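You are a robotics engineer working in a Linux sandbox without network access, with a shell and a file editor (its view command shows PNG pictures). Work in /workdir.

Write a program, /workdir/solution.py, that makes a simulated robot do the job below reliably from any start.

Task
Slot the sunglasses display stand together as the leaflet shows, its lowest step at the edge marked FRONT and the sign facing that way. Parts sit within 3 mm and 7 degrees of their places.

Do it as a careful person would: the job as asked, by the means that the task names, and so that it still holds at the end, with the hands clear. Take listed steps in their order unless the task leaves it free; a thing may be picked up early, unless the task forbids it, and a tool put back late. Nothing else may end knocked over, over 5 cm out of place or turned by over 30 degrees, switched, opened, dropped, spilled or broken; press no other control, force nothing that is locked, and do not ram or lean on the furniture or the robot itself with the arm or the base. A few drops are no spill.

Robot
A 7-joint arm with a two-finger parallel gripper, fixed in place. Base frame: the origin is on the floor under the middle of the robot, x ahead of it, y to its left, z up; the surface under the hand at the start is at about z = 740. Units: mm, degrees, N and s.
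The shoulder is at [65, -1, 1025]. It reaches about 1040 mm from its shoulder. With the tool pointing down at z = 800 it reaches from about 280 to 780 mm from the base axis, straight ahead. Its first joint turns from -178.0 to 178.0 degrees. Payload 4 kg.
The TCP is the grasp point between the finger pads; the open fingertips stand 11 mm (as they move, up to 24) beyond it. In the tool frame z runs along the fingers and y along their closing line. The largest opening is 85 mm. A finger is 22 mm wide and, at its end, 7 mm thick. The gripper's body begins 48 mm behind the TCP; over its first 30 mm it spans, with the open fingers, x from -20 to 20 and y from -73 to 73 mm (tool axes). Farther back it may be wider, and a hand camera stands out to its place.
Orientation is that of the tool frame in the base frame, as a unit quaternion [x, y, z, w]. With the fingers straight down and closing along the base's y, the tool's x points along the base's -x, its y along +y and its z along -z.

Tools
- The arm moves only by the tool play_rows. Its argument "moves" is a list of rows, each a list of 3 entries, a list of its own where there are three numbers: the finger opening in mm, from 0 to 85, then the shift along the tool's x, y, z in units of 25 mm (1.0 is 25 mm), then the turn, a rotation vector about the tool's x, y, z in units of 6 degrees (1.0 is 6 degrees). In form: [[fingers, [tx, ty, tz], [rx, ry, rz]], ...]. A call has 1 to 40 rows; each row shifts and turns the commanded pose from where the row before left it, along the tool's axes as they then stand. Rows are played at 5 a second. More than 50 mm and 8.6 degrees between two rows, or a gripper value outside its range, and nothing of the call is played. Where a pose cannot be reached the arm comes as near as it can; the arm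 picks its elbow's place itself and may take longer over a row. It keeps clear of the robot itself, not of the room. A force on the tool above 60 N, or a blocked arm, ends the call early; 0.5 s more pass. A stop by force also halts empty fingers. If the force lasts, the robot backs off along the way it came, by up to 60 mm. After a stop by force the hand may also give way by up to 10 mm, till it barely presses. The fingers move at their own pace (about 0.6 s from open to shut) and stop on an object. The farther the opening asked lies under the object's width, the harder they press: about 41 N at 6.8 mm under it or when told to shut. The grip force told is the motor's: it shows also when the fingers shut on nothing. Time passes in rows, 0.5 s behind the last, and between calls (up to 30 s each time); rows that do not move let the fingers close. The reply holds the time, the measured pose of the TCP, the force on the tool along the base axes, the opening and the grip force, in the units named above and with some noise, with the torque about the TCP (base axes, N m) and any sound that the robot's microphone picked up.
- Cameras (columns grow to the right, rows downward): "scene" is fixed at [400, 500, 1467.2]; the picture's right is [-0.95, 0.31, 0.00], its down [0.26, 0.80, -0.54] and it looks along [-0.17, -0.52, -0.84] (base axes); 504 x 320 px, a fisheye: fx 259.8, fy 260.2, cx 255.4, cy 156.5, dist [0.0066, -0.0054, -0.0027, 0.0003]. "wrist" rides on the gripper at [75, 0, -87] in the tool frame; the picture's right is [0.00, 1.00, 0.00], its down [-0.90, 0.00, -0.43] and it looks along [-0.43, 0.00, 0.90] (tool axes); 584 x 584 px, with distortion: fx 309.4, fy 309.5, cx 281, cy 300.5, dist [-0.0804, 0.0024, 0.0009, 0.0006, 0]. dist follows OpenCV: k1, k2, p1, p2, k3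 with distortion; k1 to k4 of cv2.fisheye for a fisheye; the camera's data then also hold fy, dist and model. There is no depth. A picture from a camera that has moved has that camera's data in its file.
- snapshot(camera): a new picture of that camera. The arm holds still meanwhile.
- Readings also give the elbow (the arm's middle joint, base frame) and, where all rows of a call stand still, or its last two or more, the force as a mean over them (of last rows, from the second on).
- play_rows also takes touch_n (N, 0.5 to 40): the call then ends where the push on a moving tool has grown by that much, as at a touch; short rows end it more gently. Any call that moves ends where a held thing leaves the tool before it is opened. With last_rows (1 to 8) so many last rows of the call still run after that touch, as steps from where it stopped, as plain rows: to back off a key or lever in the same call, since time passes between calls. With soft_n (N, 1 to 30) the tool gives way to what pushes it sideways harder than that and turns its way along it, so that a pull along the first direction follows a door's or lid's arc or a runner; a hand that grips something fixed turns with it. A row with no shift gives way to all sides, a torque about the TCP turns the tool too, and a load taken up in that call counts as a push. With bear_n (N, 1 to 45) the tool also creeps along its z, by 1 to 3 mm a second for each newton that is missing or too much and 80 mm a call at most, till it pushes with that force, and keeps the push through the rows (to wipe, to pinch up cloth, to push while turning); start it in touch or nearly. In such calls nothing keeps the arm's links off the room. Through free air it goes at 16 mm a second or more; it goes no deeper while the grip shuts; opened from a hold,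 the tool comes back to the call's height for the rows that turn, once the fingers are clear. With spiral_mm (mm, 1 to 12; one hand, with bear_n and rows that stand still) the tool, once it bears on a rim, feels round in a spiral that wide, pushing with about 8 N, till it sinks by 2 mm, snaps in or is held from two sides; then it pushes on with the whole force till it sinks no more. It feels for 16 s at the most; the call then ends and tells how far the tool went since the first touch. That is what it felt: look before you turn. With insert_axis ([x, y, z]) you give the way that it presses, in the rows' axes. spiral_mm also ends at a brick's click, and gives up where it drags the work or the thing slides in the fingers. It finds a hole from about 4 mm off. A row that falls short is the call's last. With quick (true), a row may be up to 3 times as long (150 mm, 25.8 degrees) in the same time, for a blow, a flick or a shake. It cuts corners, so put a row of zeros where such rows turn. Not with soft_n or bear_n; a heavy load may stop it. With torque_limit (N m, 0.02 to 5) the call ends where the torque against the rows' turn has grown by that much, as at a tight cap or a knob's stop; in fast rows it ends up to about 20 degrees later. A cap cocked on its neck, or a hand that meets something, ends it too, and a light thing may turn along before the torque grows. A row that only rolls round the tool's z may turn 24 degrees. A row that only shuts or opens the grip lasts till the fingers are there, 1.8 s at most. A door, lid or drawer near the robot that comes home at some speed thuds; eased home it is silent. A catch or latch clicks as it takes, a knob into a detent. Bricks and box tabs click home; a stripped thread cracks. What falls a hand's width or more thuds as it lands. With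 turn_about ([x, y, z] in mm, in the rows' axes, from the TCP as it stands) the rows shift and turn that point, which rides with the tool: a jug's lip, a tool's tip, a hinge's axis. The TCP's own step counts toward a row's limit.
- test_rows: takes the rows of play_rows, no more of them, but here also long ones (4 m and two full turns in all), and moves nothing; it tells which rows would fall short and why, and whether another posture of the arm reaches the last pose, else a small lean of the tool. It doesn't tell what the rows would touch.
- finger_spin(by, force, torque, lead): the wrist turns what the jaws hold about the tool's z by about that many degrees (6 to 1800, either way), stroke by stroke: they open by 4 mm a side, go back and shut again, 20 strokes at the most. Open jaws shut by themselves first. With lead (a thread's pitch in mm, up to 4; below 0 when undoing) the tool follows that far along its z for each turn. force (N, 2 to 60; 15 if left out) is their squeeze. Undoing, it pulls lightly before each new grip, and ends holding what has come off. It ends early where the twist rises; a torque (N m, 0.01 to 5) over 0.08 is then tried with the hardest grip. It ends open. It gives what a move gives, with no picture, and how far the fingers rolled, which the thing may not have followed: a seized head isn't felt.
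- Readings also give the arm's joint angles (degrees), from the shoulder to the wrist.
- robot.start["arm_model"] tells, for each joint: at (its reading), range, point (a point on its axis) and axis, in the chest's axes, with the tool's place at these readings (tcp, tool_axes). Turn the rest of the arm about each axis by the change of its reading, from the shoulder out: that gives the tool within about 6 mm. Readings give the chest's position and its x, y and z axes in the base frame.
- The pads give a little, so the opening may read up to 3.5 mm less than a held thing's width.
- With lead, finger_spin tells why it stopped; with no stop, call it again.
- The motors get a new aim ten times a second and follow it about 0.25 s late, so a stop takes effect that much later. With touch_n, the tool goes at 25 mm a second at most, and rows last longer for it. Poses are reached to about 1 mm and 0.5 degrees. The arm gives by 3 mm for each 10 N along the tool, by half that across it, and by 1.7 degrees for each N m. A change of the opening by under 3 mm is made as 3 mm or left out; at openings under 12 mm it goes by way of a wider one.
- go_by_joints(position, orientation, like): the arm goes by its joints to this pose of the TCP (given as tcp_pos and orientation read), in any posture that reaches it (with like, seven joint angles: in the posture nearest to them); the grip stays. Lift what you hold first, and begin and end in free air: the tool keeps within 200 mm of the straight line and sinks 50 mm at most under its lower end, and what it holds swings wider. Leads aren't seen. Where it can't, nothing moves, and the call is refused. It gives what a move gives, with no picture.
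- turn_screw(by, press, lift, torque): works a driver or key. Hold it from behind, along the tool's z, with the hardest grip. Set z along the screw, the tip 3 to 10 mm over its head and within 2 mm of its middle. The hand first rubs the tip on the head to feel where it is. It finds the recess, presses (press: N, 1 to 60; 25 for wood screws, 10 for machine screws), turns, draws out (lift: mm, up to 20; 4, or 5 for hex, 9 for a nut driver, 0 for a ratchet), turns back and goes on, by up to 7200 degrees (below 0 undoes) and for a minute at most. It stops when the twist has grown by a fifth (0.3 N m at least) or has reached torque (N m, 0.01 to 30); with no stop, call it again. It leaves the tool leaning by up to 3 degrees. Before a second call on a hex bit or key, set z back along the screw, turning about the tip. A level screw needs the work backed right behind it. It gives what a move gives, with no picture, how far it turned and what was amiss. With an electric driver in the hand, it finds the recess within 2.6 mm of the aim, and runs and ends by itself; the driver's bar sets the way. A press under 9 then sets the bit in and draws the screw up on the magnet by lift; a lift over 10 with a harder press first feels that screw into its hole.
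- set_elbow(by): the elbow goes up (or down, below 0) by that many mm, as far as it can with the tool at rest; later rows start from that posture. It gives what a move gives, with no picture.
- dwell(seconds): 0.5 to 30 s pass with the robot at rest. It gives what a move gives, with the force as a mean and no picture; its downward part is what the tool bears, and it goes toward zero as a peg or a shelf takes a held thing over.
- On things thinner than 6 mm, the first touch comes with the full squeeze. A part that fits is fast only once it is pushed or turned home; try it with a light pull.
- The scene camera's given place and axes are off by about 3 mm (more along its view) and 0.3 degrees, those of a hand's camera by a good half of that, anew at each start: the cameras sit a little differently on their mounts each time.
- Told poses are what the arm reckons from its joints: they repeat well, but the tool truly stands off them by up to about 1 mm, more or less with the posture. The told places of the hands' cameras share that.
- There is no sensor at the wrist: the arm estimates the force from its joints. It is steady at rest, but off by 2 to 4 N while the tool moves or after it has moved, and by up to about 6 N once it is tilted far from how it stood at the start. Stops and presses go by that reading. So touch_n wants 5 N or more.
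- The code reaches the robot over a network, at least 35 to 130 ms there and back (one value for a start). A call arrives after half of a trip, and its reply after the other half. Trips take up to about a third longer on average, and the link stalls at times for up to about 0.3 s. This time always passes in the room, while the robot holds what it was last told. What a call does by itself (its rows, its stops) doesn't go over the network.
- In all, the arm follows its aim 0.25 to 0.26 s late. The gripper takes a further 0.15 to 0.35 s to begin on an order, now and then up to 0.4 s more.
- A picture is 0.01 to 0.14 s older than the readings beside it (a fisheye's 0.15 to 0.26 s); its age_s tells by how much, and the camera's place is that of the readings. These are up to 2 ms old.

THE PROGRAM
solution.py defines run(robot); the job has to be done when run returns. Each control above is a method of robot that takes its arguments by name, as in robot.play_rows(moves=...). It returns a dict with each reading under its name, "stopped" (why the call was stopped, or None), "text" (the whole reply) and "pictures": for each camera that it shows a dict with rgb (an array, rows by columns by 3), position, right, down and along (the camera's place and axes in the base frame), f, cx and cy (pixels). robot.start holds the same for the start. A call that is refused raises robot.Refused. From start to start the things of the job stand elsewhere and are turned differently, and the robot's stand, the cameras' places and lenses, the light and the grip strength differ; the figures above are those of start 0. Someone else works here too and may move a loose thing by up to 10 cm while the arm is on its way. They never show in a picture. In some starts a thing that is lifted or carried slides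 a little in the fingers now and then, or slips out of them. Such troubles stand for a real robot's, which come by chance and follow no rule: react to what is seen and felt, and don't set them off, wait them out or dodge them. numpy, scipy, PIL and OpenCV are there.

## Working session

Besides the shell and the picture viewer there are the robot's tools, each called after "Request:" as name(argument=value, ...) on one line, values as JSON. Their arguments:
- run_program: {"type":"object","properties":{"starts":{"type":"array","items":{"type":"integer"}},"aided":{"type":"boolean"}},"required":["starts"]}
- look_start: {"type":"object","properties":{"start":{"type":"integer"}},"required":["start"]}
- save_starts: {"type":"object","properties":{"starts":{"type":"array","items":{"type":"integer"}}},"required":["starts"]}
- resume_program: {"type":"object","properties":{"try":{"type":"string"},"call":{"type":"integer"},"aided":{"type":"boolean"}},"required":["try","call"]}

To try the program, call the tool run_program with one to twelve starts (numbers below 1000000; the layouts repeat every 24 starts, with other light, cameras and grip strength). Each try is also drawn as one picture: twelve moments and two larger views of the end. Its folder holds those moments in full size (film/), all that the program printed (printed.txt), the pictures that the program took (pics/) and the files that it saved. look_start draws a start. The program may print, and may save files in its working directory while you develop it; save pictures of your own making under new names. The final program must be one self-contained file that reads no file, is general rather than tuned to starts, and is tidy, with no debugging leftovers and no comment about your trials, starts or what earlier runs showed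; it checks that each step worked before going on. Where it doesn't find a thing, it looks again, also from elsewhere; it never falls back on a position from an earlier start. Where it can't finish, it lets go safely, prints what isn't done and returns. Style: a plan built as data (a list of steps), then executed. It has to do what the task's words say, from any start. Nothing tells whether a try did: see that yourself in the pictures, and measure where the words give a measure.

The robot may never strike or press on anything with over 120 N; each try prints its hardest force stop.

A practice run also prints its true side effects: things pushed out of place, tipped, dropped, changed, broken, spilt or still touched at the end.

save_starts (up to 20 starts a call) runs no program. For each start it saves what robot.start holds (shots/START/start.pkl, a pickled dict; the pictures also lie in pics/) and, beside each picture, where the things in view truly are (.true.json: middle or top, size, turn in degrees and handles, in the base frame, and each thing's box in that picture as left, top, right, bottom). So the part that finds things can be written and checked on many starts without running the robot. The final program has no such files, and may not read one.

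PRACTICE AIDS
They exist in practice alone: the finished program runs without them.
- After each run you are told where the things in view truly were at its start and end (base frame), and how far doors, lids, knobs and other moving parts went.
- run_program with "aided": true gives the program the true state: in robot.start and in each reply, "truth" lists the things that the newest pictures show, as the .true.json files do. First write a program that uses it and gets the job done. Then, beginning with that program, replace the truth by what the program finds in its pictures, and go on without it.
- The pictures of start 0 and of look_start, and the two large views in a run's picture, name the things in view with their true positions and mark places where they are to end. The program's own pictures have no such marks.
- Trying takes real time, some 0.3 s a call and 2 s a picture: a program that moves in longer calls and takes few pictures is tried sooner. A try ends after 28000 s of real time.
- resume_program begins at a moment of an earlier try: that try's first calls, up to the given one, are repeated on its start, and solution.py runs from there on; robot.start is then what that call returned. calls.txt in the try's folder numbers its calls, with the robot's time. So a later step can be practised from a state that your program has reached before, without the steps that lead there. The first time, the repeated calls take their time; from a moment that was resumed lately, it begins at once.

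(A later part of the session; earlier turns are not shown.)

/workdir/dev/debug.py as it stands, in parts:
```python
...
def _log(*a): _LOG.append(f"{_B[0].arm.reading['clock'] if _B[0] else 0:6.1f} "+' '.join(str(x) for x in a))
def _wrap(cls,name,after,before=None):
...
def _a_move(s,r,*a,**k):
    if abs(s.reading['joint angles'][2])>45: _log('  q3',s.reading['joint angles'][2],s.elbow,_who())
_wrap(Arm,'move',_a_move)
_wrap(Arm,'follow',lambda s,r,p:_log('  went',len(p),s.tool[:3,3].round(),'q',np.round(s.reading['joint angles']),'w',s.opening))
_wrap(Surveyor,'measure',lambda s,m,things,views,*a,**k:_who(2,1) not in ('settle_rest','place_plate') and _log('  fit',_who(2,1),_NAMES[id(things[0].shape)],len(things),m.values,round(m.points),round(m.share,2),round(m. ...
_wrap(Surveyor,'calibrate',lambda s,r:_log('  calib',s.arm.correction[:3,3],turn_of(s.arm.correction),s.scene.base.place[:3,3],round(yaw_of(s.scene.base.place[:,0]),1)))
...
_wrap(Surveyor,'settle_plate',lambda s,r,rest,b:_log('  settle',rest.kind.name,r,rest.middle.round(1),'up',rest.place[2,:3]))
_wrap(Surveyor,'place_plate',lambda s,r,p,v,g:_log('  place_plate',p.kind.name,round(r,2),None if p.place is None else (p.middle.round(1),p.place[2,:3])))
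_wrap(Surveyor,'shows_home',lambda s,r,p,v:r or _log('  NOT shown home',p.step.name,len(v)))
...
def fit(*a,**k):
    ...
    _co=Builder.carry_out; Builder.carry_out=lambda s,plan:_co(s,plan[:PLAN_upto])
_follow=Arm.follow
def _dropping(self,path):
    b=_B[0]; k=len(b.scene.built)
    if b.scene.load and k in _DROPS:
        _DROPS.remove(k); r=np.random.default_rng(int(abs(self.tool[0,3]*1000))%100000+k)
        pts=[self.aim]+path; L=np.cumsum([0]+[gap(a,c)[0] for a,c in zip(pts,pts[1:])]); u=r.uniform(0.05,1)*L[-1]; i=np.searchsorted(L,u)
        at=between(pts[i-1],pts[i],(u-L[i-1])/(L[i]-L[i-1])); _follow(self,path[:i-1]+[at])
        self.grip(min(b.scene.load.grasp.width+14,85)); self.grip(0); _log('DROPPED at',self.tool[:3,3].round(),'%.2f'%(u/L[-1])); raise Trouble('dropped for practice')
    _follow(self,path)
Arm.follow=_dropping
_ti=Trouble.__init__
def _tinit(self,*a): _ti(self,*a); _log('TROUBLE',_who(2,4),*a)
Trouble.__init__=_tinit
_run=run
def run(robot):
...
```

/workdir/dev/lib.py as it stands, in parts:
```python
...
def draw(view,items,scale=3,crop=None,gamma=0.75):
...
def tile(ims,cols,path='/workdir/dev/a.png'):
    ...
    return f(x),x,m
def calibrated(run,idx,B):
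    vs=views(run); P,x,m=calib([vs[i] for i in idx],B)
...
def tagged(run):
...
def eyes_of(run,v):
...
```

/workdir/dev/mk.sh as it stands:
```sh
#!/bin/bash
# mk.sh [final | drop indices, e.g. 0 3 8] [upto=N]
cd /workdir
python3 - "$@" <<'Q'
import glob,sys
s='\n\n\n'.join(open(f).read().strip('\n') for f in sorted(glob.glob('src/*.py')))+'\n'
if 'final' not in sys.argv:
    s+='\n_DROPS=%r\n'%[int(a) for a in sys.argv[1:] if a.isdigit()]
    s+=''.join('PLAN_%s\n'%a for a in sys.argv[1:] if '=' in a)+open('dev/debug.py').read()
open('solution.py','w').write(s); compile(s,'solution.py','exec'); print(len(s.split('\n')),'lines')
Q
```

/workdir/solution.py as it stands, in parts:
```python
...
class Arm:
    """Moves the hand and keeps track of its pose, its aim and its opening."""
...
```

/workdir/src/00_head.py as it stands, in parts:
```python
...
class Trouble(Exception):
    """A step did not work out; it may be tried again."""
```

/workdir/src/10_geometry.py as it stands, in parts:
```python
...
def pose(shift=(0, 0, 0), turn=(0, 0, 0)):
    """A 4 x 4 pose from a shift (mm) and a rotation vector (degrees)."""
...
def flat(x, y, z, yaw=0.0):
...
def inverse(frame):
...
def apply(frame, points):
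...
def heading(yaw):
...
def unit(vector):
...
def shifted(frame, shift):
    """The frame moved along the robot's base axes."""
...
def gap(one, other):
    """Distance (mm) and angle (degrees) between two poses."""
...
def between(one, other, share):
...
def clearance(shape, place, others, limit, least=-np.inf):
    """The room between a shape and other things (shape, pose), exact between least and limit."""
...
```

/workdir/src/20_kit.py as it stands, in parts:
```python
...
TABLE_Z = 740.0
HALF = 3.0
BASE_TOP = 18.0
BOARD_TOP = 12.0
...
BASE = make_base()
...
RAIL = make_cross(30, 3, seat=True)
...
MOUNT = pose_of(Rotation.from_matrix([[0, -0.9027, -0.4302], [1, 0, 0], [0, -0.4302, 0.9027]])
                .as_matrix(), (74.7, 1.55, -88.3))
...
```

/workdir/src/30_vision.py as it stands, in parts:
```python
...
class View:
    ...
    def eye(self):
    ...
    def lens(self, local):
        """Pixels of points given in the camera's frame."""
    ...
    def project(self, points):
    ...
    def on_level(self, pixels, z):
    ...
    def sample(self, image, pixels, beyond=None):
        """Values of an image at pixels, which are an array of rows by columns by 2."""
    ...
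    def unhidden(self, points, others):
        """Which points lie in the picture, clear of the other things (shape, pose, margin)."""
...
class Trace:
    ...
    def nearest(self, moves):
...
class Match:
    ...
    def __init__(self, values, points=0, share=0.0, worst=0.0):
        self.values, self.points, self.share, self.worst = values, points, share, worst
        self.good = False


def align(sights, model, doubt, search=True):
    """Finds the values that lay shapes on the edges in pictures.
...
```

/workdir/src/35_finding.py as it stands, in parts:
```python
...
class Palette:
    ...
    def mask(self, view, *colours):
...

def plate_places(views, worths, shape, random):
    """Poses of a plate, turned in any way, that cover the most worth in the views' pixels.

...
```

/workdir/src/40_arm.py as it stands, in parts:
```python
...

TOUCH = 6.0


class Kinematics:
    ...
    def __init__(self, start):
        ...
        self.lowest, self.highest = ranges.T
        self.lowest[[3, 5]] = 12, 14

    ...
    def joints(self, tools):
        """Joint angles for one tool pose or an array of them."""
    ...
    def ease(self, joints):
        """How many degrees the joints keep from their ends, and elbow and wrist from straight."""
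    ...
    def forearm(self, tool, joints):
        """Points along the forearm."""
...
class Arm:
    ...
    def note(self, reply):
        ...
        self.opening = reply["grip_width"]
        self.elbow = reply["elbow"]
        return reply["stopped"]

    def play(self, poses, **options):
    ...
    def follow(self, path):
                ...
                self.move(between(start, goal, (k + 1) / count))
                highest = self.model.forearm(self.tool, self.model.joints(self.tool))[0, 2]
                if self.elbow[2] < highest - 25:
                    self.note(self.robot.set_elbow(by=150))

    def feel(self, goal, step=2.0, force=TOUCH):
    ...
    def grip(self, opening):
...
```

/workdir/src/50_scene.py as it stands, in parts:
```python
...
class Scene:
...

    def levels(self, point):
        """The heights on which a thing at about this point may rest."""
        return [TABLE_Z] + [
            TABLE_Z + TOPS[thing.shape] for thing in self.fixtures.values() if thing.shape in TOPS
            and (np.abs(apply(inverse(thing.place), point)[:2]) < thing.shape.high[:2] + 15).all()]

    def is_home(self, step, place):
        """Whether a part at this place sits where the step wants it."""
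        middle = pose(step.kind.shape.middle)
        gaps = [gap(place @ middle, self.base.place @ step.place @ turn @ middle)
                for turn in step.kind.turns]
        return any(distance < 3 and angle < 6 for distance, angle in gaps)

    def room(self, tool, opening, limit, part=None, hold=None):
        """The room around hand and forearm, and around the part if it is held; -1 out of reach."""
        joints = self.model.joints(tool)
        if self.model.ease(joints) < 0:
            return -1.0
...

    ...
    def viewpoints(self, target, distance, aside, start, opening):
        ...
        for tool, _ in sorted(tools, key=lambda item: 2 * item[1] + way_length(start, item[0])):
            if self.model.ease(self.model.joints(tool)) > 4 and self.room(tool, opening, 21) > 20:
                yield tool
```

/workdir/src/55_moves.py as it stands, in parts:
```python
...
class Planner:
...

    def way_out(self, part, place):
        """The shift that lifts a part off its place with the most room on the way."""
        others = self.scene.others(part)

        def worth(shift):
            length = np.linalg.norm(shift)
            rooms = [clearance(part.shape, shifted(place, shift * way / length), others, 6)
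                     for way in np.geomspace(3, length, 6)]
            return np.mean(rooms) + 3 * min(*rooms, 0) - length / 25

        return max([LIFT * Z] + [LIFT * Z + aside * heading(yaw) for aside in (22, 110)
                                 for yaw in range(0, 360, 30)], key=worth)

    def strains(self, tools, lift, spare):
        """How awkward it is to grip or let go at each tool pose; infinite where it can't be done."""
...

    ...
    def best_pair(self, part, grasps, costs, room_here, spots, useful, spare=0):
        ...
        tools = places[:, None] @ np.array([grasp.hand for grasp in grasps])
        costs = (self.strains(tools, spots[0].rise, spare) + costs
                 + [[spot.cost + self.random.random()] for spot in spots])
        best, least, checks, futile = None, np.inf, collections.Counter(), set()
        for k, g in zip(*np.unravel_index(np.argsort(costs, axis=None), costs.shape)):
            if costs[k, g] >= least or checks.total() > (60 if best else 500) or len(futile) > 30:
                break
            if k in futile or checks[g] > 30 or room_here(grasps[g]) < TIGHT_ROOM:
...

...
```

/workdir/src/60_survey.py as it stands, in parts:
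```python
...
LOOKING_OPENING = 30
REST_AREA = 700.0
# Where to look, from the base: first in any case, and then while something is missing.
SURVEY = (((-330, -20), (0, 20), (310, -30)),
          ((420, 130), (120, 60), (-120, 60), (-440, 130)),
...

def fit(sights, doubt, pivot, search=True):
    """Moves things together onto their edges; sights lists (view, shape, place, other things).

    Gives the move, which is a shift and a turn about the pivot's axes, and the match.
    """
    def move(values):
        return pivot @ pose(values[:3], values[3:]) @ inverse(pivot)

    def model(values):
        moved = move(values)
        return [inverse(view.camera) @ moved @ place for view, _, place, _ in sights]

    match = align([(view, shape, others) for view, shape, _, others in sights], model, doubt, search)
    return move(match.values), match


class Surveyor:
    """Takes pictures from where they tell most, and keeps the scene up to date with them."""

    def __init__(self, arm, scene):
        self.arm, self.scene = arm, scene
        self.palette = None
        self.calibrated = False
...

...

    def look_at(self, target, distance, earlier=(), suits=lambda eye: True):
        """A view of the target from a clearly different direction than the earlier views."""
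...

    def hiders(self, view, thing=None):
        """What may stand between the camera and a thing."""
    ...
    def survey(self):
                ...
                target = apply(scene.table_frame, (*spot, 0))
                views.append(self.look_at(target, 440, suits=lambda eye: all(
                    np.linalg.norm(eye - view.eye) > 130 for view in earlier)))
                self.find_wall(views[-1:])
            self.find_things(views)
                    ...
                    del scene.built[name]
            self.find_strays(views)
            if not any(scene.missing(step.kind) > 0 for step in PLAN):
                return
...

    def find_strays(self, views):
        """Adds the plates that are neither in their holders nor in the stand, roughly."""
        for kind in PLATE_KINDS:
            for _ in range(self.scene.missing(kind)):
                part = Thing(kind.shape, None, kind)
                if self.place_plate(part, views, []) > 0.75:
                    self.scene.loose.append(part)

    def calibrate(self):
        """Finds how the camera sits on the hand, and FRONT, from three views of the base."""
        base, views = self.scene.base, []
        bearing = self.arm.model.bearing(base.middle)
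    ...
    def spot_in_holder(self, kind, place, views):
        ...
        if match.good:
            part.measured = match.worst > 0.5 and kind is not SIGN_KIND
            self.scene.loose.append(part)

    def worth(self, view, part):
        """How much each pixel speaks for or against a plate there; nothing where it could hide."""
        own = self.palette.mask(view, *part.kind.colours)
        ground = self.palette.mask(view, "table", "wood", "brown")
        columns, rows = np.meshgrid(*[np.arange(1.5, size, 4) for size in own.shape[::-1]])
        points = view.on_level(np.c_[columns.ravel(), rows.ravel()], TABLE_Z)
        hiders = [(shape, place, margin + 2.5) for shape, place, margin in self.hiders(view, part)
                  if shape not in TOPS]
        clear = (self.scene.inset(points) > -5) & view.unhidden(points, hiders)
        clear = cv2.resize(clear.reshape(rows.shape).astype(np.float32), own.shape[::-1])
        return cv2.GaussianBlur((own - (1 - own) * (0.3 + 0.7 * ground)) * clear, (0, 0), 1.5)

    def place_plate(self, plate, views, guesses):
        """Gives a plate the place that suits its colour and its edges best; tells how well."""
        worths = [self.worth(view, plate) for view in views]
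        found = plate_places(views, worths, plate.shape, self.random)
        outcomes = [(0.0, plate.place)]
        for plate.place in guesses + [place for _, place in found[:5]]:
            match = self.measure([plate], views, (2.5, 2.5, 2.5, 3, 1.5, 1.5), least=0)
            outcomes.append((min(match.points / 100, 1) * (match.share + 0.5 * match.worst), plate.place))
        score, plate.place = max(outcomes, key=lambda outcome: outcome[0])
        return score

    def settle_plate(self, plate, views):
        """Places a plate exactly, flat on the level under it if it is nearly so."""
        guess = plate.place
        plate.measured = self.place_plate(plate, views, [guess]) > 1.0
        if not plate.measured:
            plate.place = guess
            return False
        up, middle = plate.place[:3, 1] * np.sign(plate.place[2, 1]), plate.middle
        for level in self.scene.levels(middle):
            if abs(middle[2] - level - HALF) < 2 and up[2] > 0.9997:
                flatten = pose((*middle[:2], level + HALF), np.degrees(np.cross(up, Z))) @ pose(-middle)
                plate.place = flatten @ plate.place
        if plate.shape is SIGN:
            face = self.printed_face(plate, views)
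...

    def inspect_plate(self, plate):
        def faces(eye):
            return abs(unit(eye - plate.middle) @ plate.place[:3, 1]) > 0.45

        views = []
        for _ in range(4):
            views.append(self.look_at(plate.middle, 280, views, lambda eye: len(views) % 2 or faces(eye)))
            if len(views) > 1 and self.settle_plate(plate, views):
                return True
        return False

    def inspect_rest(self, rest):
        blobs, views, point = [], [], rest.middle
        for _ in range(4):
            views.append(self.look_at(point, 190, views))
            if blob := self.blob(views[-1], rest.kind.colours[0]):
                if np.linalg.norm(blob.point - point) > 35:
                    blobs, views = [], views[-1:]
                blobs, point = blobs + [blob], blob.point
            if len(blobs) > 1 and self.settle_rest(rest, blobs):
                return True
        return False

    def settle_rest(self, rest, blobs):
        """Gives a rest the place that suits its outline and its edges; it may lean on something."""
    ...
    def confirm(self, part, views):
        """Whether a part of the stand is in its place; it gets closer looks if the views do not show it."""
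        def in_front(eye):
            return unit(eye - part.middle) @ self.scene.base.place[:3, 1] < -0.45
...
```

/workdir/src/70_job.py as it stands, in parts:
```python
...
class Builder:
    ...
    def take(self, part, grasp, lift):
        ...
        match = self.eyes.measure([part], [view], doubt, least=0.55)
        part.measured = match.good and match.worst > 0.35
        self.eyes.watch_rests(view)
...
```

```bash
cd /workdir; cp -r src src_v2; python3 - <<'Q'
import re
def sub(f,a,b,n=1):
    s=open(f).read(); assert a in s,(f,a[:60]); open(f,'w').write(s.replace(a,b,n))
def cut(f,a,b,new):
    s=open(f).read(); i=s.index(a); j=s.index(b,i) if b else len(s); open(f,'w').write(s[:i]+new+s[j:])

# ---- finder
cut('src/35_finding.py','def plate_places(',None,'''def plate_guesses(view, pixels, random, count=1200):
    """Axes and middles for a plate whose length runs through two of the pixels."""
    def now_and_then(values, chance):
        return values * (random.random(count) < chance)

    heights = TABLE_Z + HALF + 140 * random.random(count) ** 2.5
    rises = now_and_then(random.normal(0, 20, count), 0.4)
    first, last = (view.on_level(random.choice(pixels, count), heights + way * rises) for way in (-1, 1))
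    x, y, z = (last - first).T
    roll = 90 * random.integers(4, size=count) + now_and_then(random.normal(0, 25, count), 0.5)
    turns = Rotation.from_euler("ZYX", np.c_[np.arctan2(y, x), np.arctan2(-z, np.hypot(x, y)), np.radians(roll)])
    turns *= Rotation.from_rotvec(np.outer(now_and_then(random.uniform(-np.pi, np.pi, count), 0.25), Y))
    return turns.as_matrix(), (first + last) / 2


def plate_places(views, worths, shape, random):
    """Poses of a plate, turned in any way, that cover the most worth in the views' pixels."""
    face = (shape.face - shape.middle).astype(np.float32)

    def scores(axes, middles):
        foot = middles[:, 2] + (axes[:, 2] @ face.T).min(1) - TABLE_Z
        total = -0.05 * np.maximum(-foot, 0) - 0.002 * np.maximum(foot - 25, 0)
        for view, worth in zip(views, worths):
            back = inverse(view.camera)
            turned, centre = (back[:3, :3] @ axes).astype(np.float32), apply(back, middles)
            distance = np.linalg.norm(centre, axis=1)
            facing = np.abs((turned[:, :, 1] * centre).sum(1)) / distance + HALF / shape.middle[2]
            pixels = view.lens(face @ turned.transpose(0, 2, 1) + centre[:, None].astype(np.float32))
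            size = facing * ((view.eye[2] - TABLE_Z) / distance) ** 2
            total += view.sample(worth, pixels, 0).mean(1) * size
        return total

    def climb(axes, middles, sizes, brood=24):
        count = len(axes)
        for size in sizes:
            steps = random.normal(0, size, (count, brood, 6)) * random.random((count, brood, 6)) ** 1.5
            steps[:, 0] = 0
            steps = steps.reshape(-1, 6) * (1.5, 1, 1, 3, 1, 1)
            axes = np.repeat(axes, brood, 0) @ Rotation.from_rotvec(steps[:, 3:], degrees=True).as_matrix()
            middles = np.repeat(middles, brood, 0) + (axes @ steps[:, :3, None])[..., 0]
            best = np.arange(count) * brood + scores(axes, middles).reshape(count, brood).argmax(1)
            axes, middles = axes[best], middles[best]
        return axes, middles

    def leading(axes, middles, count):
        best = np.argsort(-scores(axes, middles))[:count]
        return axes[best], middles[best]

    patches = []
    for view, worth in zip(views, worths):
        own = (worth > 0.3).astype(np.uint8)
        count, labels = cv2.connectedComponents(cv2.dilate(own, np.ones((11, 11))))
        patches += [(view, np.argwhere(labels * own == label)[:, ::-1]) for label in range(1, count)]
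    patches = sorted(patches, key=lambda patch: -len(patch[1]))[:8]
    leads = [leading(*climb(*leading(*plate_guesses(view, pixels, random), 8), np.geomspace(25, 5, 14)), 2)
             for view, pixels in patches if len(pixels) > 60]
    if not leads:
        return []
    axes, middles = leading(*map(np.vstack, zip(*leads)), 10)
    flips = [pose(turn=180 * unit(axis))[:3, :3] for axis in (X, Y, Z, X - Z, X + Z)]
    axes = np.vstack([axes] + [axes[:2] @ flip for flip in flips])
    middles = np.vstack([middles] + [middles[:2]] * len(flips))
    found = []
    for place in map(pose_of, *leading(*climb(axes, middles, np.geomspace(16, 1.5, 30)), len(axes))):
        if all(max(gap(place, other)) > 5 for other in found):
            found.append(place)
    return [place @ pose(-shape.middle) for place in found]
''')
sub('src/30_vision.py','''        self.values, self.points, self.share, self.worst = values, points, share, worst
        self.good = False''','''        self.values, self.points, self.share, self.worst = values, points, share, worst
        self.score, self.good = share + 0.5 * worst, False''')
f='src/60_survey.py'
cut(f,'def fit(sights','class Surveyor','''def fit(sights, doubt, pivot, search=True):
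    """Moves things together onto their edges; sights lists (view, shape, place, other things).

    Gives the move, which is a shift and a turn about the pivot's axes, and the match. A search
    farther afield has to match clearly better than the edges that lie nearest.
    """
    def move(values):
        return pivot @ pose(values[:3], values[3:]) @ inverse(pivot)

    def model(values):
        moved = move(values)
        return [inverse(view.camera) @ moved @ place for view, _, place, _ in sights]

    shapes = [(view, shape, others) for view, shape, _, others in sights]
    match = align(shapes, model, doubt, False)
    if search and match.score < 1.42:
        farther = align(shapes, model, doubt)
        match = farther if farther.score > match.score + 0.02 else match
    return move(match.values), match


''')
cut(f,'    def look_at(','    def hiders','''    def look_at(self, target, distance, suits=lambda eye: True):
        """A view of the target from a place that suits, or None if there is no such place."""
        for aside in (0.3, -0.3, 0, 0.6, -0.6) if distance < 300 else (0, 0.4, -0.4):
            for tool in self.scene.viewpoints(target, distance, aside, self.arm.aim, self.arm.opening):
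                if suits((tool @ MOUNT)[:3, 3]):
                    self.travel(tool)
                    return self.arm.look()
        return None

    def looks(self, thing, distance, count, favoured=lambda direction: True):
        """Up to so many views of a thing, each from a clearly different direction than the others."""
        taken = []

        def fresh(eye):
            return all(unit(eye - thing.middle) @ direction < 0.88 for direction in taken)

        for _ in range(count):
            view = (self.look_at(thing.middle, distance, lambda eye: fresh(eye) and favoured(unit(eye - thing.middle)))
                    or self.look_at(thing.middle, distance, fresh))
            if view:
                taken.append(unit(view.eye - thing.middle))
                yield view

''')
sub(f,'''                views.append(self.look_at(target, 440, suits=lambda eye: all(
                    np.linalg.norm(eye - view.eye) > 130 for view in earlier)))
                self.find_wall(views[-1:])''','''                if view := self.look_at(target, 440, lambda eye: all(
                        np.linalg.norm(eye - other.eye) > 130 for other in earlier)):
                    views.append(view)
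                    self.find_wall([view])''')
cut(f,'    def find_strays','    def calibrate','''    def find_strays(self, views):
        """Adds the plates that are neither in their holders nor in the stand."""
        for kind in PLATE_KINDS:
            for _ in range(self.scene.missing(kind)):
                part = Thing(kind.shape, None, kind)
                if self.place_plate(part, views, []) > ROUGH_PLATE:
                    self.scene.loose.append(part)
                    if not self.inspect_plate(part):
                        self.scene.loose.remove(part)

''')
sub(f,'REST_AREA = 700.0\n','REST_AREA = 700.0\nROUGH_PLATE, EXACT_PLATE = 0.8, 1.3\n')
sub(f,'part.measured = match.worst > 0.5 and','part.measured = match.score > 1.0 and')
cut(f,'    def worth(','    def settle_plate','''    def worth(self, view, part):
        """How much each pixel speaks for or against a plate there; nothing where it could hide."""
        own = self.palette.mask(view, *part.kind.colours)
        ground = self.palette.mask(view, "table", "wood", "brown")
        columns, rows = np.meshgrid(*[np.arange(1.5, size, 4) for size in own.shape[::-1]])
        points = view.on_level(np.c_[columns.ravel(), rows.ravel()], TABLE_Z)
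        hiders = [(shape, place, margin + 2.5) for shape, place, margin in self.hiders(view, part)
                  if shape not in TOPS]
        clear = (self.scene.inset(points) > 4) & view.unhidden(points, hiders)
        base = self.scene.base.place
        on_top = view.on_level(view.project(points), TABLE_Z + BASE_TOP)
        clear &= view.unhidden(points, [(BASE, base, 2.0)]) | (
            np.abs(apply(inverse(base), on_top)[:, :2]) < BASE.high[:2] - 4).all(1)
        clear = cv2.resize(clear.reshape(rows.shape).astype(np.float32), own.shape[::-1])
        return cv2.GaussianBlur((own - (1 - own) * (0.3 + 0.7 * ground)) * clear, (0, 0), 1.2)

    def place_plate(self, plate, views, guesses):
        """Gives a plate the place where it rests on something and suits colours and edges best.

        Tells how well that is: up to 1.5 for the edges and 0.5 for the colour.
        """
        worths = [self.worth(view, plate) for view in views]
        outcomes = [(0.0, plate.place)]
        for plate.place in guesses + plate_places(views, worths, plate.shape, self.random)[:8]:
            match = self.measure([plate], views, (2.5, 2.5, 2.5, 3, 1.5, 1.5), least=0)
            face = apply(plate.place, plate.shape.face)
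            colour = np.hstack([view.sample(worth, view.project(face)[None], 0)
                                for view, worth in zip(views, worths)])
            room = clearance(plate.shape, plate.place, self.scene.others(plate), 7)
            score = (min(match.points / 100, 1) * match.score + 0.5 * colour.sum() / (np.abs(colour).sum() + 30)
                     - 0.08 * max(room - 2, 0) - 0.15 * max(-room - 1.5, 0))
            outcomes.append((score, plate.place))
        score, plate.place = max(outcomes, key=lambda outcome: outcome[0])
        return score

''')
sub(f,'[guess]) > 1.0','[guess]) > EXACT_PLATE')
cut(f,'    def inspect_plate','    def settle_rest','''    def inspect_plate(self, plate):
        def faces(direction):
            return len(views) % 2 or abs(direction @ plate.place[:3, 1]) > 0.45

        views = []
        for view in self.looks(plate, 280, 4, faces):
            views.append(view)
            if len(views) > 1 and self.settle_plate(plate, views):
                return True
        return False

    def inspect_rest(self, rest):
        blobs = []
        for view in self.looks(rest, 190, 5):
            if blob := self.blob(view, rest.kind.colours[0]):
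                if np.linalg.norm(blob.point - rest.middle) > 35:
                    blobs, rest.place = [], shifted(rest.place, blob.point - rest.middle)
                blobs.append(blob)
                if len(blobs) > 1 and self.settle_rest(rest, blobs):
                    return True
        return False

''')
cut(f,'        def in_front(eye)',None,'''        closer = self.looks(part, 260, 2, lambda direction: direction @ self.scene.base.place[:3, 1] < -0.45)
        return self.shows_home(part, views) or any(self.shows_home(part, [view]) for view in closer)
''')
sub('src/70_job.py','part.measured = match.good and match.worst > 0.35','part.measured = match.good and match.score > 0.8')
# ---- elbow
sub('src/40_arm.py','''                highest = self.model.forearm(self.tool, self.model.joints(self.tool))[0, 2]
                if self.elbow[2] < highest - 25:
                    self.note(self.robot.set_elbow(by=150))
''','''                for _ in range(3):
                    if abs(self.reading["joint angles"][2]) > SWIVEL:
                        self.note(self.robot.set_elbow(by=150))
''')
sub('src/40_arm.py','TOUCH = 6.0\n','TOUCH = 6.0\nSWIVEL = 32.0\n')
sub('src/40_arm.py','        self.elbow = reply["elbow"]\n','')
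sub('src/40_arm.py','self.lowest[[3, 5]] = 12, 14','self.lowest[[1, 3, 5]] = -6, 12, 14')
sub('src/50_scene.py','''            if self.model.ease(self.model.joints(tool)) > 4 and self.room(tool, opening, 21) > 20:''','''            joints = self.model.joints(tool)
            if self.model.ease(joints) > 4 and joints[1] > 4 and self.room(tool, opening, 21) > 20:''')
sub('dev/debug.py',"s.reading['joint angles'][2],s.elbow,","s.reading['joint angles'],")
# ---- lift, camera side
cut('src/55_moves.py','    def way_out','    def strains','''    def way_out(self, part, place):
        """The shift that lifts a part off its place: straight up, unless something is in that way."""
        others = self.scene.others(part)

        def worth(shift):
            length = np.linalg.norm(shift)
            return min(clearance(part.shape, shifted(place, shift * way / length), others, -1.5)
                       for way in np.geomspace(3, length, 8)) - length / 100

        return max([LIFT * Z] + [LIFT * Z + aside * heading(yaw) for aside in (22, 110)
                                 for yaw in range(0, 360, 30)], key=worth)

''')
sub('src/55_moves.py','''        costs = (self.strains(tools, spots[0].rise, spare) + costs
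                 + [[spot.cost + self.random.random()] for spot in spots])
''','''        costs = (self.strains(tools, spots[0].rise, spare) + costs
                 + [[spot.cost + self.random.random()] for spot in spots])
        if spots[0].step:
            # The camera sees most of the stand from the side of its middle.
            costs += tools[..., :3, 0] @ self.scene.base.place[:3, 0] * spots[0].step.place[0, 3] / 15
''')
Q
cat > dev/t.py <<'Q'
from lib import *
def trial(run,idx,kind,truth):
    vs=tagged(run); e=eyes_of(run,vs[idx[-1]+1]); 
    for t in list(e.scene.loose):
        if t.kind is kind and np.linalg.norm(t.middle-truth)<35: e.scene.loose.remove(t)
    for k in range(2):
        part=Thing(kind.shape,None,kind); t=time.time()
        s=e.place_plate(part,[vs[i] for i in idx],[]); print(run,idx,kind.name,'%.2f'%s,part.place is not None and (part.middle.round(1),part.place[2,:3]),'true',truth,'%.1fs'%(time.time()-t))
trial('014_start0',[31,32,33],RAIL_KIND,(542,265,767))
trial('014_start0',[31,32,33,35,36,37,38],RAIL_KIND,(542,265,767))
trial('014_start0',[42,43,44],RAIL_KIND,(542,265,767))
trial('014_start0',[52,53,54],RAIL_KIND,(542,265,767))
trial('014_start0',[28,29],RAIL_KIND,(564,275,767))
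Q
python3 dev/t.py
```

```text
014_start0 [31, 32, 33] rail 0.94 (array([542.9, 254.6, 809.3]), array([ 0.43,  0.16, -0.89])) true (542, 265, 767) 2.9s
014_start0 [31, 32, 33] rail 0.66 (array([541.8, 254.7, 801.4]), array([-0.34, -0.06, -0.94])) true (542, 265, 767) 2.8s
014_start0 [31, 32, 33, 35, 36, 37, 38] rail 0.53 (array([540.2, 264. , 772.9]), array([-0.12, -0.02,  0.99])) true (542, 265, 767) 6.8s
014_start0 [31, 32, 33, 35, 36, 37, 38] rail 0.39 (array([279.2, 475.9, 853.9]), array([-0.98,  0.16,  0.12])) true (542, 265, 767) 6.7s
014_start0 [42, 43, 44] rail 0.45 (array([274.4, 471.6, 863.7]), array([-0.98, -0.08, -0.19])) true (542, 265, 767) 3.5s
014_start0 [42, 43, 44] rail 0.37 (array([275.7, 473.1, 855.5]), array([ 0.99, -0.1 ,  0.06])) true (542, 265, 767) 3.2s
014_start0 [52, 53, 54] rail 0.39 (array([546.1, 262.5, 760.9]), array([-0.02,  0.02,  1.  ])) true (542, 265, 767) 2.3s
014_start0 [52, 53, 54] rail 0.38 (array([545.2, 261.8, 762.1]), array([-0.01,  0.03,  1.  ])) true (542, 265, 767) 2.5s
014_start0 [28, 29] rail 1.73 (array([563.5, 274.4, 767.6]), array([ 0.  , -0.01,  1.  ])) true (564, 275, 767) 2.1s
014_start0 [28, 29] rail 1.73 (array([563.5, 274.5, 767.6]), array([-0.01,  0.01,  1.  ])) true (564, 275, 767) 2.0s
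```

```bash
cd /workdir; python3 - <<'Q'
def sub(f,a,b,n=1):
    s=open(f).read(); assert a in s,(f,a[:60]); open(f,'w').write(s.replace(a,b,n))
f='src/60_survey.py'
sub(f,'''        own = self.palette.mask(view, *part.kind.colours)
''','''        own = cv2.morphologyEx(self.palette.mask(view, *part.kind.colours), cv2.MORPH_OPEN, np.ones((2, 2)))
        own = cv2.dilate(own, cv2.getStructuringElement(cv2.MORPH_CROSS, (3, 3)))
''')
Q
python3 dev/t.py
```

```text
014_start0 [31, 32, 33] rail 1.17 (array([538.3, 265.3, 778.3]), array([0.09, 0.  , 1.  ])) true (542, 265, 767) 3.7s
014_start0 [31, 32, 33] rail 1.31 (array([541.6, 253.6, 807.2]), array([-0.45, -0.05, -0.89])) true (542, 265, 767) 3.6s
014_start0 [31, 32, 33, 35, 36, 37, 38] rail 0.56 (array([540.6, 263.5, 771.7]), array([-0.12, -0.02,  0.99])) true (542, 265, 767) 7.0s
014_start0 [31, 32, 33, 35, 36, 37, 38] rail 0.58 (array([540.5, 263.6, 771.1]), array([-0.11, -0.02,  0.99])) true (542, 265, 767) 7.6s
014_start0 [42, 43, 44] rail 0.99 (array([531.8, 265.2, 810.2]), array([-0.47, -0.05,  0.88])) true (542, 265, 767) 3.6s
014_start0 [42, 43, 44] rail 1.30 (array([539.6, 262.5, 773.5]), array([0.06, 0.18, 0.98])) true (542, 265, 767) 4.0s
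014_start0 [52, 53, 54] rail 0.53 (array([476.7, 327.7, 822.5]), array([ 0.86, -0.2 ,  0.48])) true (542, 265, 767) 2.7s
014_start0 [52, 53, 54] rail 0.50 (array([545.6, 262.1, 759.4]), array([ 0.04, -0.  ,  1.  ])) true (542, 265, 767) 2.7s
014_start0 [28, 29] rail 1.73 (array([563.5, 274.4, 767.7]), array([ 0.  , -0.01,  1.  ])) true (564, 275, 767) 2.0s
014_start0 [28, 29] rail 1.72 (array([563.5, 274.4, 767.7]), array([ 0.  , -0.01,  1.  ])) true (564, 275, 767) 2.2s
```

```bash
cd /workdir; cat > dev/ed.py <<'Q'
def sub(f,a,b,n=1):
    f=f if '/' in f else [x for x in __import__('glob').glob('/workdir/src/'+f+'*')][0]
    s=open(f).read(); assert a in s,(f,a[:60]); open(f,'w').write(s.replace(a,b,n))
def cut(f,a,b,new):
    f=f if '/' in f else [x for x in __import__('glob').glob('/workdir/src/'+f+'*')][0]
    s=open(f).read(); i=s.index(a); j=s.index(b,i) if b else len(s); open(f,'w').write(s[:i]+new+s[j:])
Q
cd dev; python3 - <<'Q'
from ed import *
cut('35','def plate_guesses(',None,'''class PlateSearch:
    """Seeks the poses of a plate that cover the most worth in the pixels of some views.

    It handles many poses at once, as their axes and middles. A pose is either free, as when the
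    plate leans on something, or grounded: lying or standing on a level.
    """

    def __init__(self, views, worths, shape, levels, random):
        self.views, self.worths, self.shape = views, worths, shape
        self.levels, self.random = levels, random
        self.face = (shape.face - shape.middle).astype(np.float32)
        patches = []
        for view, worth in zip(views, worths):
            own = (worth > 0.3).astype(np.uint8)
            count, labels = cv2.connectedComponents(cv2.dilate(own, np.ones((11, 11))))
            patches += [(view, np.argwhere(labels * own == label)[:, ::-1]) for label in range(1, count)]
        patches = [patch for patch in patches if len(patch[1]) > 100]
        self.patches = sorted(patches, key=lambda patch: -len(patch[1]))[:8]

    def scores(self, axes, middles):
        foot = middles[:, 2] + (axes[:, 2] @ self.face.T).min(1) - TABLE_Z
        total = -0.05 * np.maximum(-foot, 0) - 0.002 * np.maximum(foot - 25, 0)
        for view, worth in zip(self.views, self.worths):
            back = inverse(view.camera)
            turned, centre = (back[:3, :3] @ axes).astype(np.float32), apply(back, middles)
            distance = np.linalg.norm(centre, axis=1)
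            facing = np.abs((turned[:, :, 1] * centre).sum(1)) / distance + HALF / self.shape.middle[2]
            pixels = view.lens(self.face @ turned.transpose(0, 2, 1) + centre[:, None].astype(np.float32))
            size = facing * ((view.eye[2] - TABLE_Z) / distance) ** 2
            total += view.sample(worth, pixels, 0).mean(1) * size
        return total

    def leading(self, axes, middles, count):
        best = np.argsort(-self.scores(axes, middles))[:count]
        return axes[best], middles[best]

    def guesses(self, view, pixels, grounded, count=1000):
        """Poses in which the plate's length runs through two of the pixels."""
        def now_and_then(values, chance):
            return values * (random.random(count) < chance) * (not grounded)

        random = self.random
        quarters = random.integers(4, size=count)
        if grounded:
            levels = self.levels(view.on_level(pixels.mean(0), TABLE_Z + BOARD_TOP)[0])
            heights = random.choice(levels, count) + np.where(quarters % 2, HALF, self.shape.middle[2])
        else:
            heights = TABLE_Z + HALF + 140 * random.random(count) ** 2.5
        rises = now_and_then(random.normal(0, 20, count), 0.5)
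        first, last = (view.on_level(random.choice(pixels, count), heights + way * rises) for way in (-1, 1))
        x, y, z = (last - first).T
        angles = np.c_[np.arctan2(y, x), np.arctan2(-z, np.hypot(x, y)),
                       quarters * np.pi / 2 + now_and_then(random.normal(0, 0.4, count), 0.6)]
        spins = np.outer(now_and_then(random.uniform(-np.pi, np.pi, count), 0.3), Y)
        return (Rotation.from_euler("ZYX", angles) * Rotation.from_rotvec(spins)).as_matrix(), (first + last) / 2

    def climb(self, axes, middles, sizes, grounded, brood=24):
        """Improves each pose by random steps of falling size."""
        count = len(axes)
        for size in sizes:
            steps = self.random.normal(0, size, (count, brood, 6)) * self.random.random((count, brood, 6)) ** 1.5
            steps[:, 0] = 0
            axes, middles = np.repeat(axes, brood, 0), np.repeat(middles, brood, 0)
            steps = steps.reshape(-1, 2, 3) * ((1.5, 1, 1), (3, 1, 1)) @ axes.transpose(0, 2, 1)
            if grounded:
                steps *= ((1, 1, 0), (0, 0, 1))
            axes = Rotation.from_rotvec(steps[:, 1], degrees=True).as_matrix() @ axes
            middles = middles + steps[:, 0]
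            best = np.arange(count) * brood + self.scores(axes, middles).reshape(count, brood).argmax(1)
            axes, middles = axes[best], middles[best]
        return axes, middles

    def places(self, grounded, count):
        """The best poses that differ from each other."""
        if not self.patches:
            return []
        starts = [self.leading(*self.guesses(*patch, grounded), 6) for patch in self.patches]
        leads = [self.leading(*self.climb(*start, np.geomspace(25, 5, 12), grounded), 2) for start in starts]
        axes, middles = self.leading(*map(np.vstack, zip(*leads)), 8)
        flips = [pose(turn=180 * unit(axis))[:3, :3] for axis in (X, Y, Z, X - Z, X + Z)[:3 if grounded else 5]]
        axes = np.vstack([axes] + [axes[:2] @ flip for flip in flips])
        middles = np.vstack([middles] + [middles[:2]] * len(flips))
        axes, middles = self.climb(axes, middles, np.geomspace(16, 1.5, 28), grounded)
        found = []
        for place in map(pose_of, *self.leading(axes, middles, len(axes))):
            if all(max(gap(place, other)) > 5 for other in found):
                found.append(place)
        return [place @ pose(-self.shape.middle) for place in found[:count]]
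''')
cut('60','    def place_plate','        up, middle = plate.place','''    def plate_places(self, plate, views, guesses):
        """Places where a plate would rest on something and suit colours and edges, the best first.

        Each comes with its score: up to 1.5 for the edges and 0.5 for the colour.
        """
        worths = [self.worth(view, plate) for view in views]
        search = PlateSearch(views, worths, plate.shape, self.scene.levels, self.random)
        before, outcomes = plate.place, []
        for plate.place in guesses + search.places(True, 6) + search.places(False, 6):
            match = self.measure([plate], views, (2.5, 2.5, 2.5, 3, 1.5, 1.5), least=0)
            face = apply(plate.place, plate.shape.face)
            colour = np.hstack([view.sample(worth, view.project(face)[None], 0)
                                for view, worth in zip(views, worths)])
            room = clearance(plate.shape, plate.place, self.scene.others(plate), 7)
            score = (min(match.points / 100, 1) * match.score + 0.5 * colour.sum() / (np.abs(colour).sum() + 30)
                     - 0.08 * max(room - 2, 0) - 0.15 * max(-room - 1.5, 0))
            outcomes.append((score, plate.place))
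        plate.place = before
        return sorted(outcomes, key=lambda outcome: -outcome[0])

    def settle_plate(self, plate, views):
        """Places a plate exactly, flat on the level under it if it is nearly so."""
        score, place = self.plate_places(plate, views, [plate.place])[0]
        if score > ROUGH_PLATE:
            plate.place = place
        plate.measured = score > EXACT_PLATE
        if not plate.measured:
            return False
''')
cut('60','    def find_strays','    def calibrate','''    def find_strays(self, kind, views):
        """Adds plates that are neither in their holders nor in the stand, if a close look bears them out."""
        scene, tried = self.scene, []
        for score, place in self.plate_places(Thing(kind.shape, None, kind), views, []):
            part = Thing(kind.shape, place, kind)
            if (score > FAINT_PLATE and scene.missing(kind) > 0 and len(tried) < 3
                    and all(np.linalg.norm(part.middle - point) > 90 for point in tried)):
                tried.append(part.middle)
                scene.loose.append(part)
                if not self.inspect_plate(part):
                    scene.loose.remove(part)

''')
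sub('60','''            self.find_strays(views)
''','''            for kind in PLATE_KINDS:
                for _ in range(scene.missing(kind)):
                    self.find_strays(kind, views)
''')
sub('60','ROUGH_PLATE, EXACT_PLATE = 0.8, 1.3','FAINT_PLATE, ROUGH_PLATE, EXACT_PLATE = 0.3, 0.9, 1.3')
sub('/workdir/dev/debug.py',"""_wrap(Surveyor,'place_plate',lambda s,r,p,v,g:_log('  place_plate',p.kind.name,round(r,2),None if p.place is None else (p.middle.round(1),p.place[2,:3])))""",
"""_wrap(Surveyor,'plate_places',lambda s,r,p,v,g:_log('  plate_places',p.kind.name,len(v),[round(x,2) for x,_ in r[:3]],*((apply(r[0][1],p.shape.middle).round(1),r[0][1][2,:3]) if r else ())))""")
sub('/workdir/dev/debug.py',"'place_plate'","'plate_places'")
sub('/workdir/dev/t.py',"""s=e.place_plate(part,[vs[i] for i in idx],[]);""","""s,part.place=e.plate_places(part,[vs[i] for i in idx],[])[0];""")
Q
cd ..; python3 dev/t.py
```

```text
014_start0 [31, 32, 33] rail 1.47 (array([540.5, 261.5, 766.1]), array([-0.  ,  0.11, -0.99])) true (542, 265, 767) 4.3s
014_start0 [31, 32, 33] rail 1.48 (array([539.7, 262.5, 766.3]), array([ 0.  ,  0.11, -0.99])) true (542, 265, 767) 4.3s
014_start0 [31, 32, 33, 35, 36, 37, 38] rail 0.75 (array([539. , 265.2, 754.9]), array([-0.  , -0.04, -1.  ])) true (542, 265, 767) 7.2s
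014_start0 [31, 32, 33, 35, 36, 37, 38] rail 0.74 (array([539. , 265.2, 754.9]), array([-0.  ,  0.04, -1.  ])) true (542, 265, 767) 6.6s
014_start0 [42, 43, 44] rail 1.50 (array([539.4, 262.6, 766.7]), array([ 0.  , -0.1 , -0.99])) true (542, 265, 767) 3.6s
014_start0 [42, 43, 44] rail 1.48 (array([539.4, 262.5, 766.8]), array([-0.  ,  0.1 , -0.99])) true (542, 265, 767) 3.6s
014_start0 [52, 53, 54] rail 0.46 (array([545.2, 262.2, 758.9]), array([0.04, 0.01, 1.  ])) true (542, 265, 767) 2.5s
014_start0 [52, 53, 54] rail 0.46 (array([544.8, 261.9, 759. ]), array([-0.04, -0.01,  1.  ])) true (542, 265, 767) 2.5s
014_start0 [28, 29] rail 1.73 (array([563.5, 274.4, 767.8]), array([ 0.  , -0.01,  1.  ])) true (564, 275, 767) 1.9s
014_start0 [28, 29] rail 1.72 (array([563.5, 274.5, 767.5]), array([-0.  ,  0.01,  1.  ])) true (564, 275, 767) 2.0s
```

```bash
cd /workdir; cat > dev/t2.py <<'Q'
from lib import *
run='014_start0'; vs=tagged(run); e=eyes_of(run,vs[39]); ims=[]
for t in list(e.scene.loose):
    if t.kind is RAIL_KIND: print(t.middle)
P=flat(541.5,264.5,752,-51)
for i in (31,32,33,35,36,37,38,52,53,54):
    p=Thing(RAIL,P,RAIL_KIND); m=e.measure([p],[vs[i]],(1,1,0,0,0,.5),least=0); print(i,m.values,round(m.points),round(m.share,2),round(m.worst,2),vs[i].eye)
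    c=vs[i].project(p.middle)
    if i>34 and i<54 and m.points: ims.append(cv2.resize(draw(vs[i],[(RAIL,P)],3,(*np.maximum(c-90,0),*(c+90))),(400,400)))
tile(ims,3)
Q
python3 dev/t2.py
```

```text
[607.84 310.88 767.  ]
31 [ 0.16 -3.71  0.    0.    0.   -0.01] 107 0.71 0.44 [  85.52  655.05 1180.9 ]
32 [-0.15 -2.05  0.    0.    0.   -0.34] 163 0.77 0.5 [ 323.25  455.84 1179.8 ]
33 [-1.02  0.48  0.    0.    0.   -0.24] 152 0.91 0.61 [ 488.26  218.04 1180.71]
35 [-1.6   0.75  0.    0.    0.   -0.04] 84 0.9 0.8 [ 677.12  255.97 1181.  ]
36 [-0.82 -1.16  0.    0.    0.   -0.23] 155 0.93 0.4 [ 449.65  392.68 1181.3 ]
37 [-0.02 -2.78  0.    0.    0.    0.02] 81 0.94 0.48 [ 255.25  579.55 1180.  ]
38 [0. 0. 0. 0. 0. 0.] 0 0.0 0.0 [ 186.06  743.4  1152.62]
52 [ 0.02 -2.02  0.    0.    0.    0.67] 50 0.75 0.46 [ 162.66  416.68 1114.11]
53 [ 0.63 -1.66  0.    0.    0.    0.16] 64 0.9 0.81 [ 218.92  544.49 1127.87]
54 [0. 0. 0. 0. 0. 0.] 0 0.0 0.0 [ 364.38  585.17 1102.88]
```

View /workdir/dev/a.png

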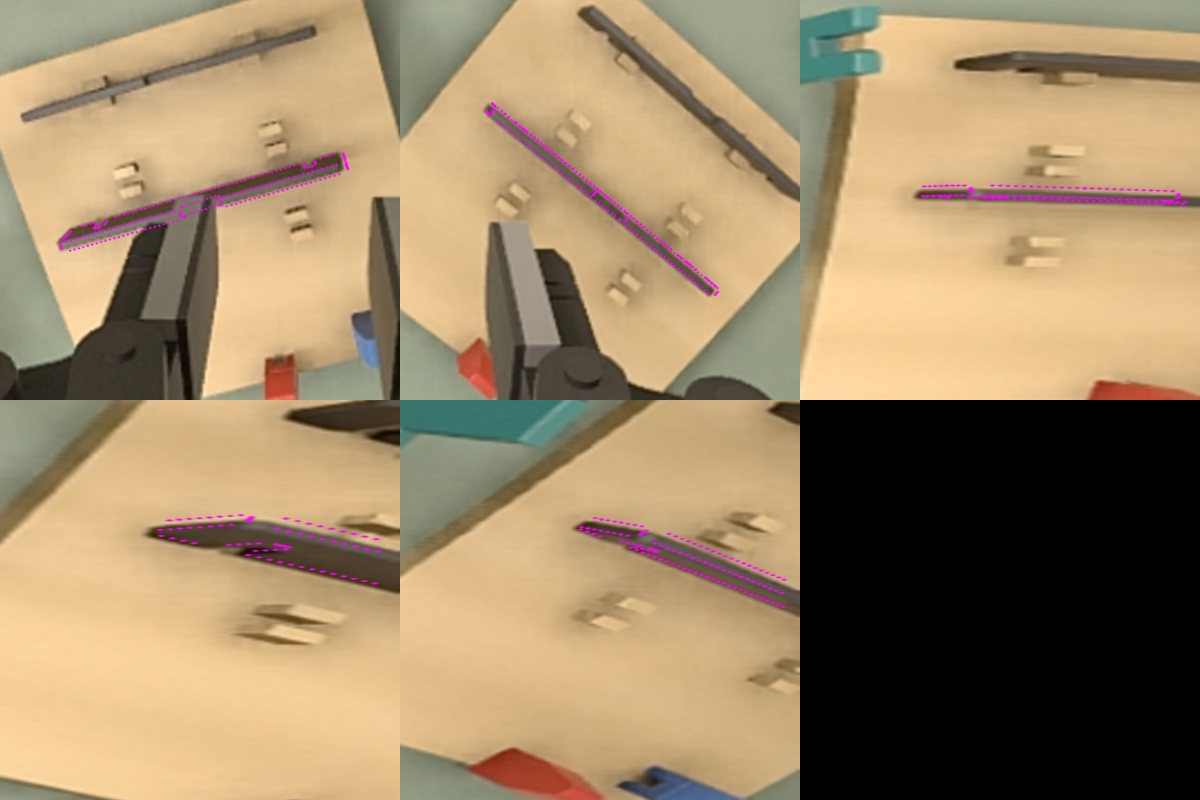

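```bash
cd /workdir/dev; python3 - <<'Q'
from ed import *
cut('50','    def levels(','    def is_home','''    def levels(self, point):
        """The heights on which a thing at about this point may rest."""
        levels = [TABLE_Z]
        for thing in [thing for thing in self.fixtures.values() if thing.shape in TOPS]:
            beyond = (np.abs(apply(inverse(thing.place), point)) - thing.shape.high)[:2].max()
            if beyond < -25:
                return [TABLE_Z + TOPS[thing.shape]]
            levels += [TABLE_Z + TOPS[thing.shape]] * int(beyond < 15)
        return levels

''')
cut('/workdir/dev/debug.py','_follow=Arm.follow','_ti=Trouble','''_follow=Arm.follow
def _dropping(self,path):
    b=_B[0]; k=len(b.scene.built)
    if b.scene.load and k in _DROPS and gap(self.aim,path[-1])[0]>40:
        _DROPS.remove(k); r=np.random.default_rng(int(abs(self.tool[0,3]*1000))%100000+k)
        pts=[self.aim]+path; L=np.cumsum([0]+[gap(a,c)[0] for a,c in zip(pts,pts[1:])]); u=r.uniform(0.05,0.95)*L[-1]; i=np.searchsorted(L,u)
        at=between(pts[i-1],pts[i],(u-L[i-1])/(L[i]-L[i-1])); tilt=r.normal(0,1,3)*(4,4,0)
        at=shifted(at,6*Z)@pose(turn=tilt); _follow(self,path[:i-1]+[at]); self.order=min(b.scene.load.grasp.width+14,85)
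        d=unit(pts[i][:3,3]-pts[i-1][:3,3]+1e-3)*(1,1,0)
        self.play([shifted(at,d*s) for s in (0,0,6,14,20)])
        self.grip(0); _log('DROPPED at',self.tool[:3,3].round(),'%.2f'%(u/L[-1])); raise Trouble('dropped for practice')
    _follow(self,path)
Arm.follow=_dropping
''')
Q
cd ..; python3 dev/t.py | cut -c1-150; dev/mk.sh 0 2 4 8
```

```text
014_start0 [31, 32, 33] rail 1.48 (array([541. , 260.8, 766.9]), array([-0.01, -0.11, -0.99])) true (542, 265, 767) 4.2s
014_start0 [31, 32, 33] rail 1.48 (array([539.7, 262.3, 766.3]), array([-0.  , -0.1 , -0.99])) true (542, 265, 767) 4.3s
014_start0 [31, 32, 33, 35, 36, 37, 38] rail 0.83 (array([531.2, 267.8, 802.3]), array([ 0.44, -0.05, -0.9 ])) true (542, 265, 767) 9.2s
014_start0 [31, 32, 33, 35, 36, 37, 38] rail 0.74 (array([539.2, 265.1, 754.9]), array([ 0.  ,  0.05, -1.  ])) true (542, 265, 767) 8.6s
014_start0 [42, 43, 44] rail 1.49 (array([539.4, 262.5, 766.7]), array([-0.  ,  0.1 , -0.99])) true (542, 265, 767) 4.2s
014_start0 [42, 43, 44] rail 1.48 (array([539.3, 262.6, 766.9]), array([ 0.  , -0.1 , -0.99])) true (542, 265, 767) 4.8s
014_start0 [52, 53, 54] rail 1.16 (array([540. , 262.4, 766. ]), array([-0.  ,  0.02, -1.  ])) true (542, 265, 767) 3.8s
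014_start0 [52, 53, 54] rail 1.14 (array([541.9, 263. , 765.6]), array([-0.  ,  0.01,  1.  ])) true (542, 265, 767) 3.7s
014_start0 [28, 29] rail 1.72 (array([563.5, 274.4, 767.8]), array([ 0.  , -0.01,  1.  ])) true (564, 275, 767) 2.6s
014_start0 [28, 29] rail 1.73 (array([563.5, 274.4, 767.5]), array([ 0.  , -0.01,  1.  ])) true (564, 275, 767) 2.7s
2157 lines
```

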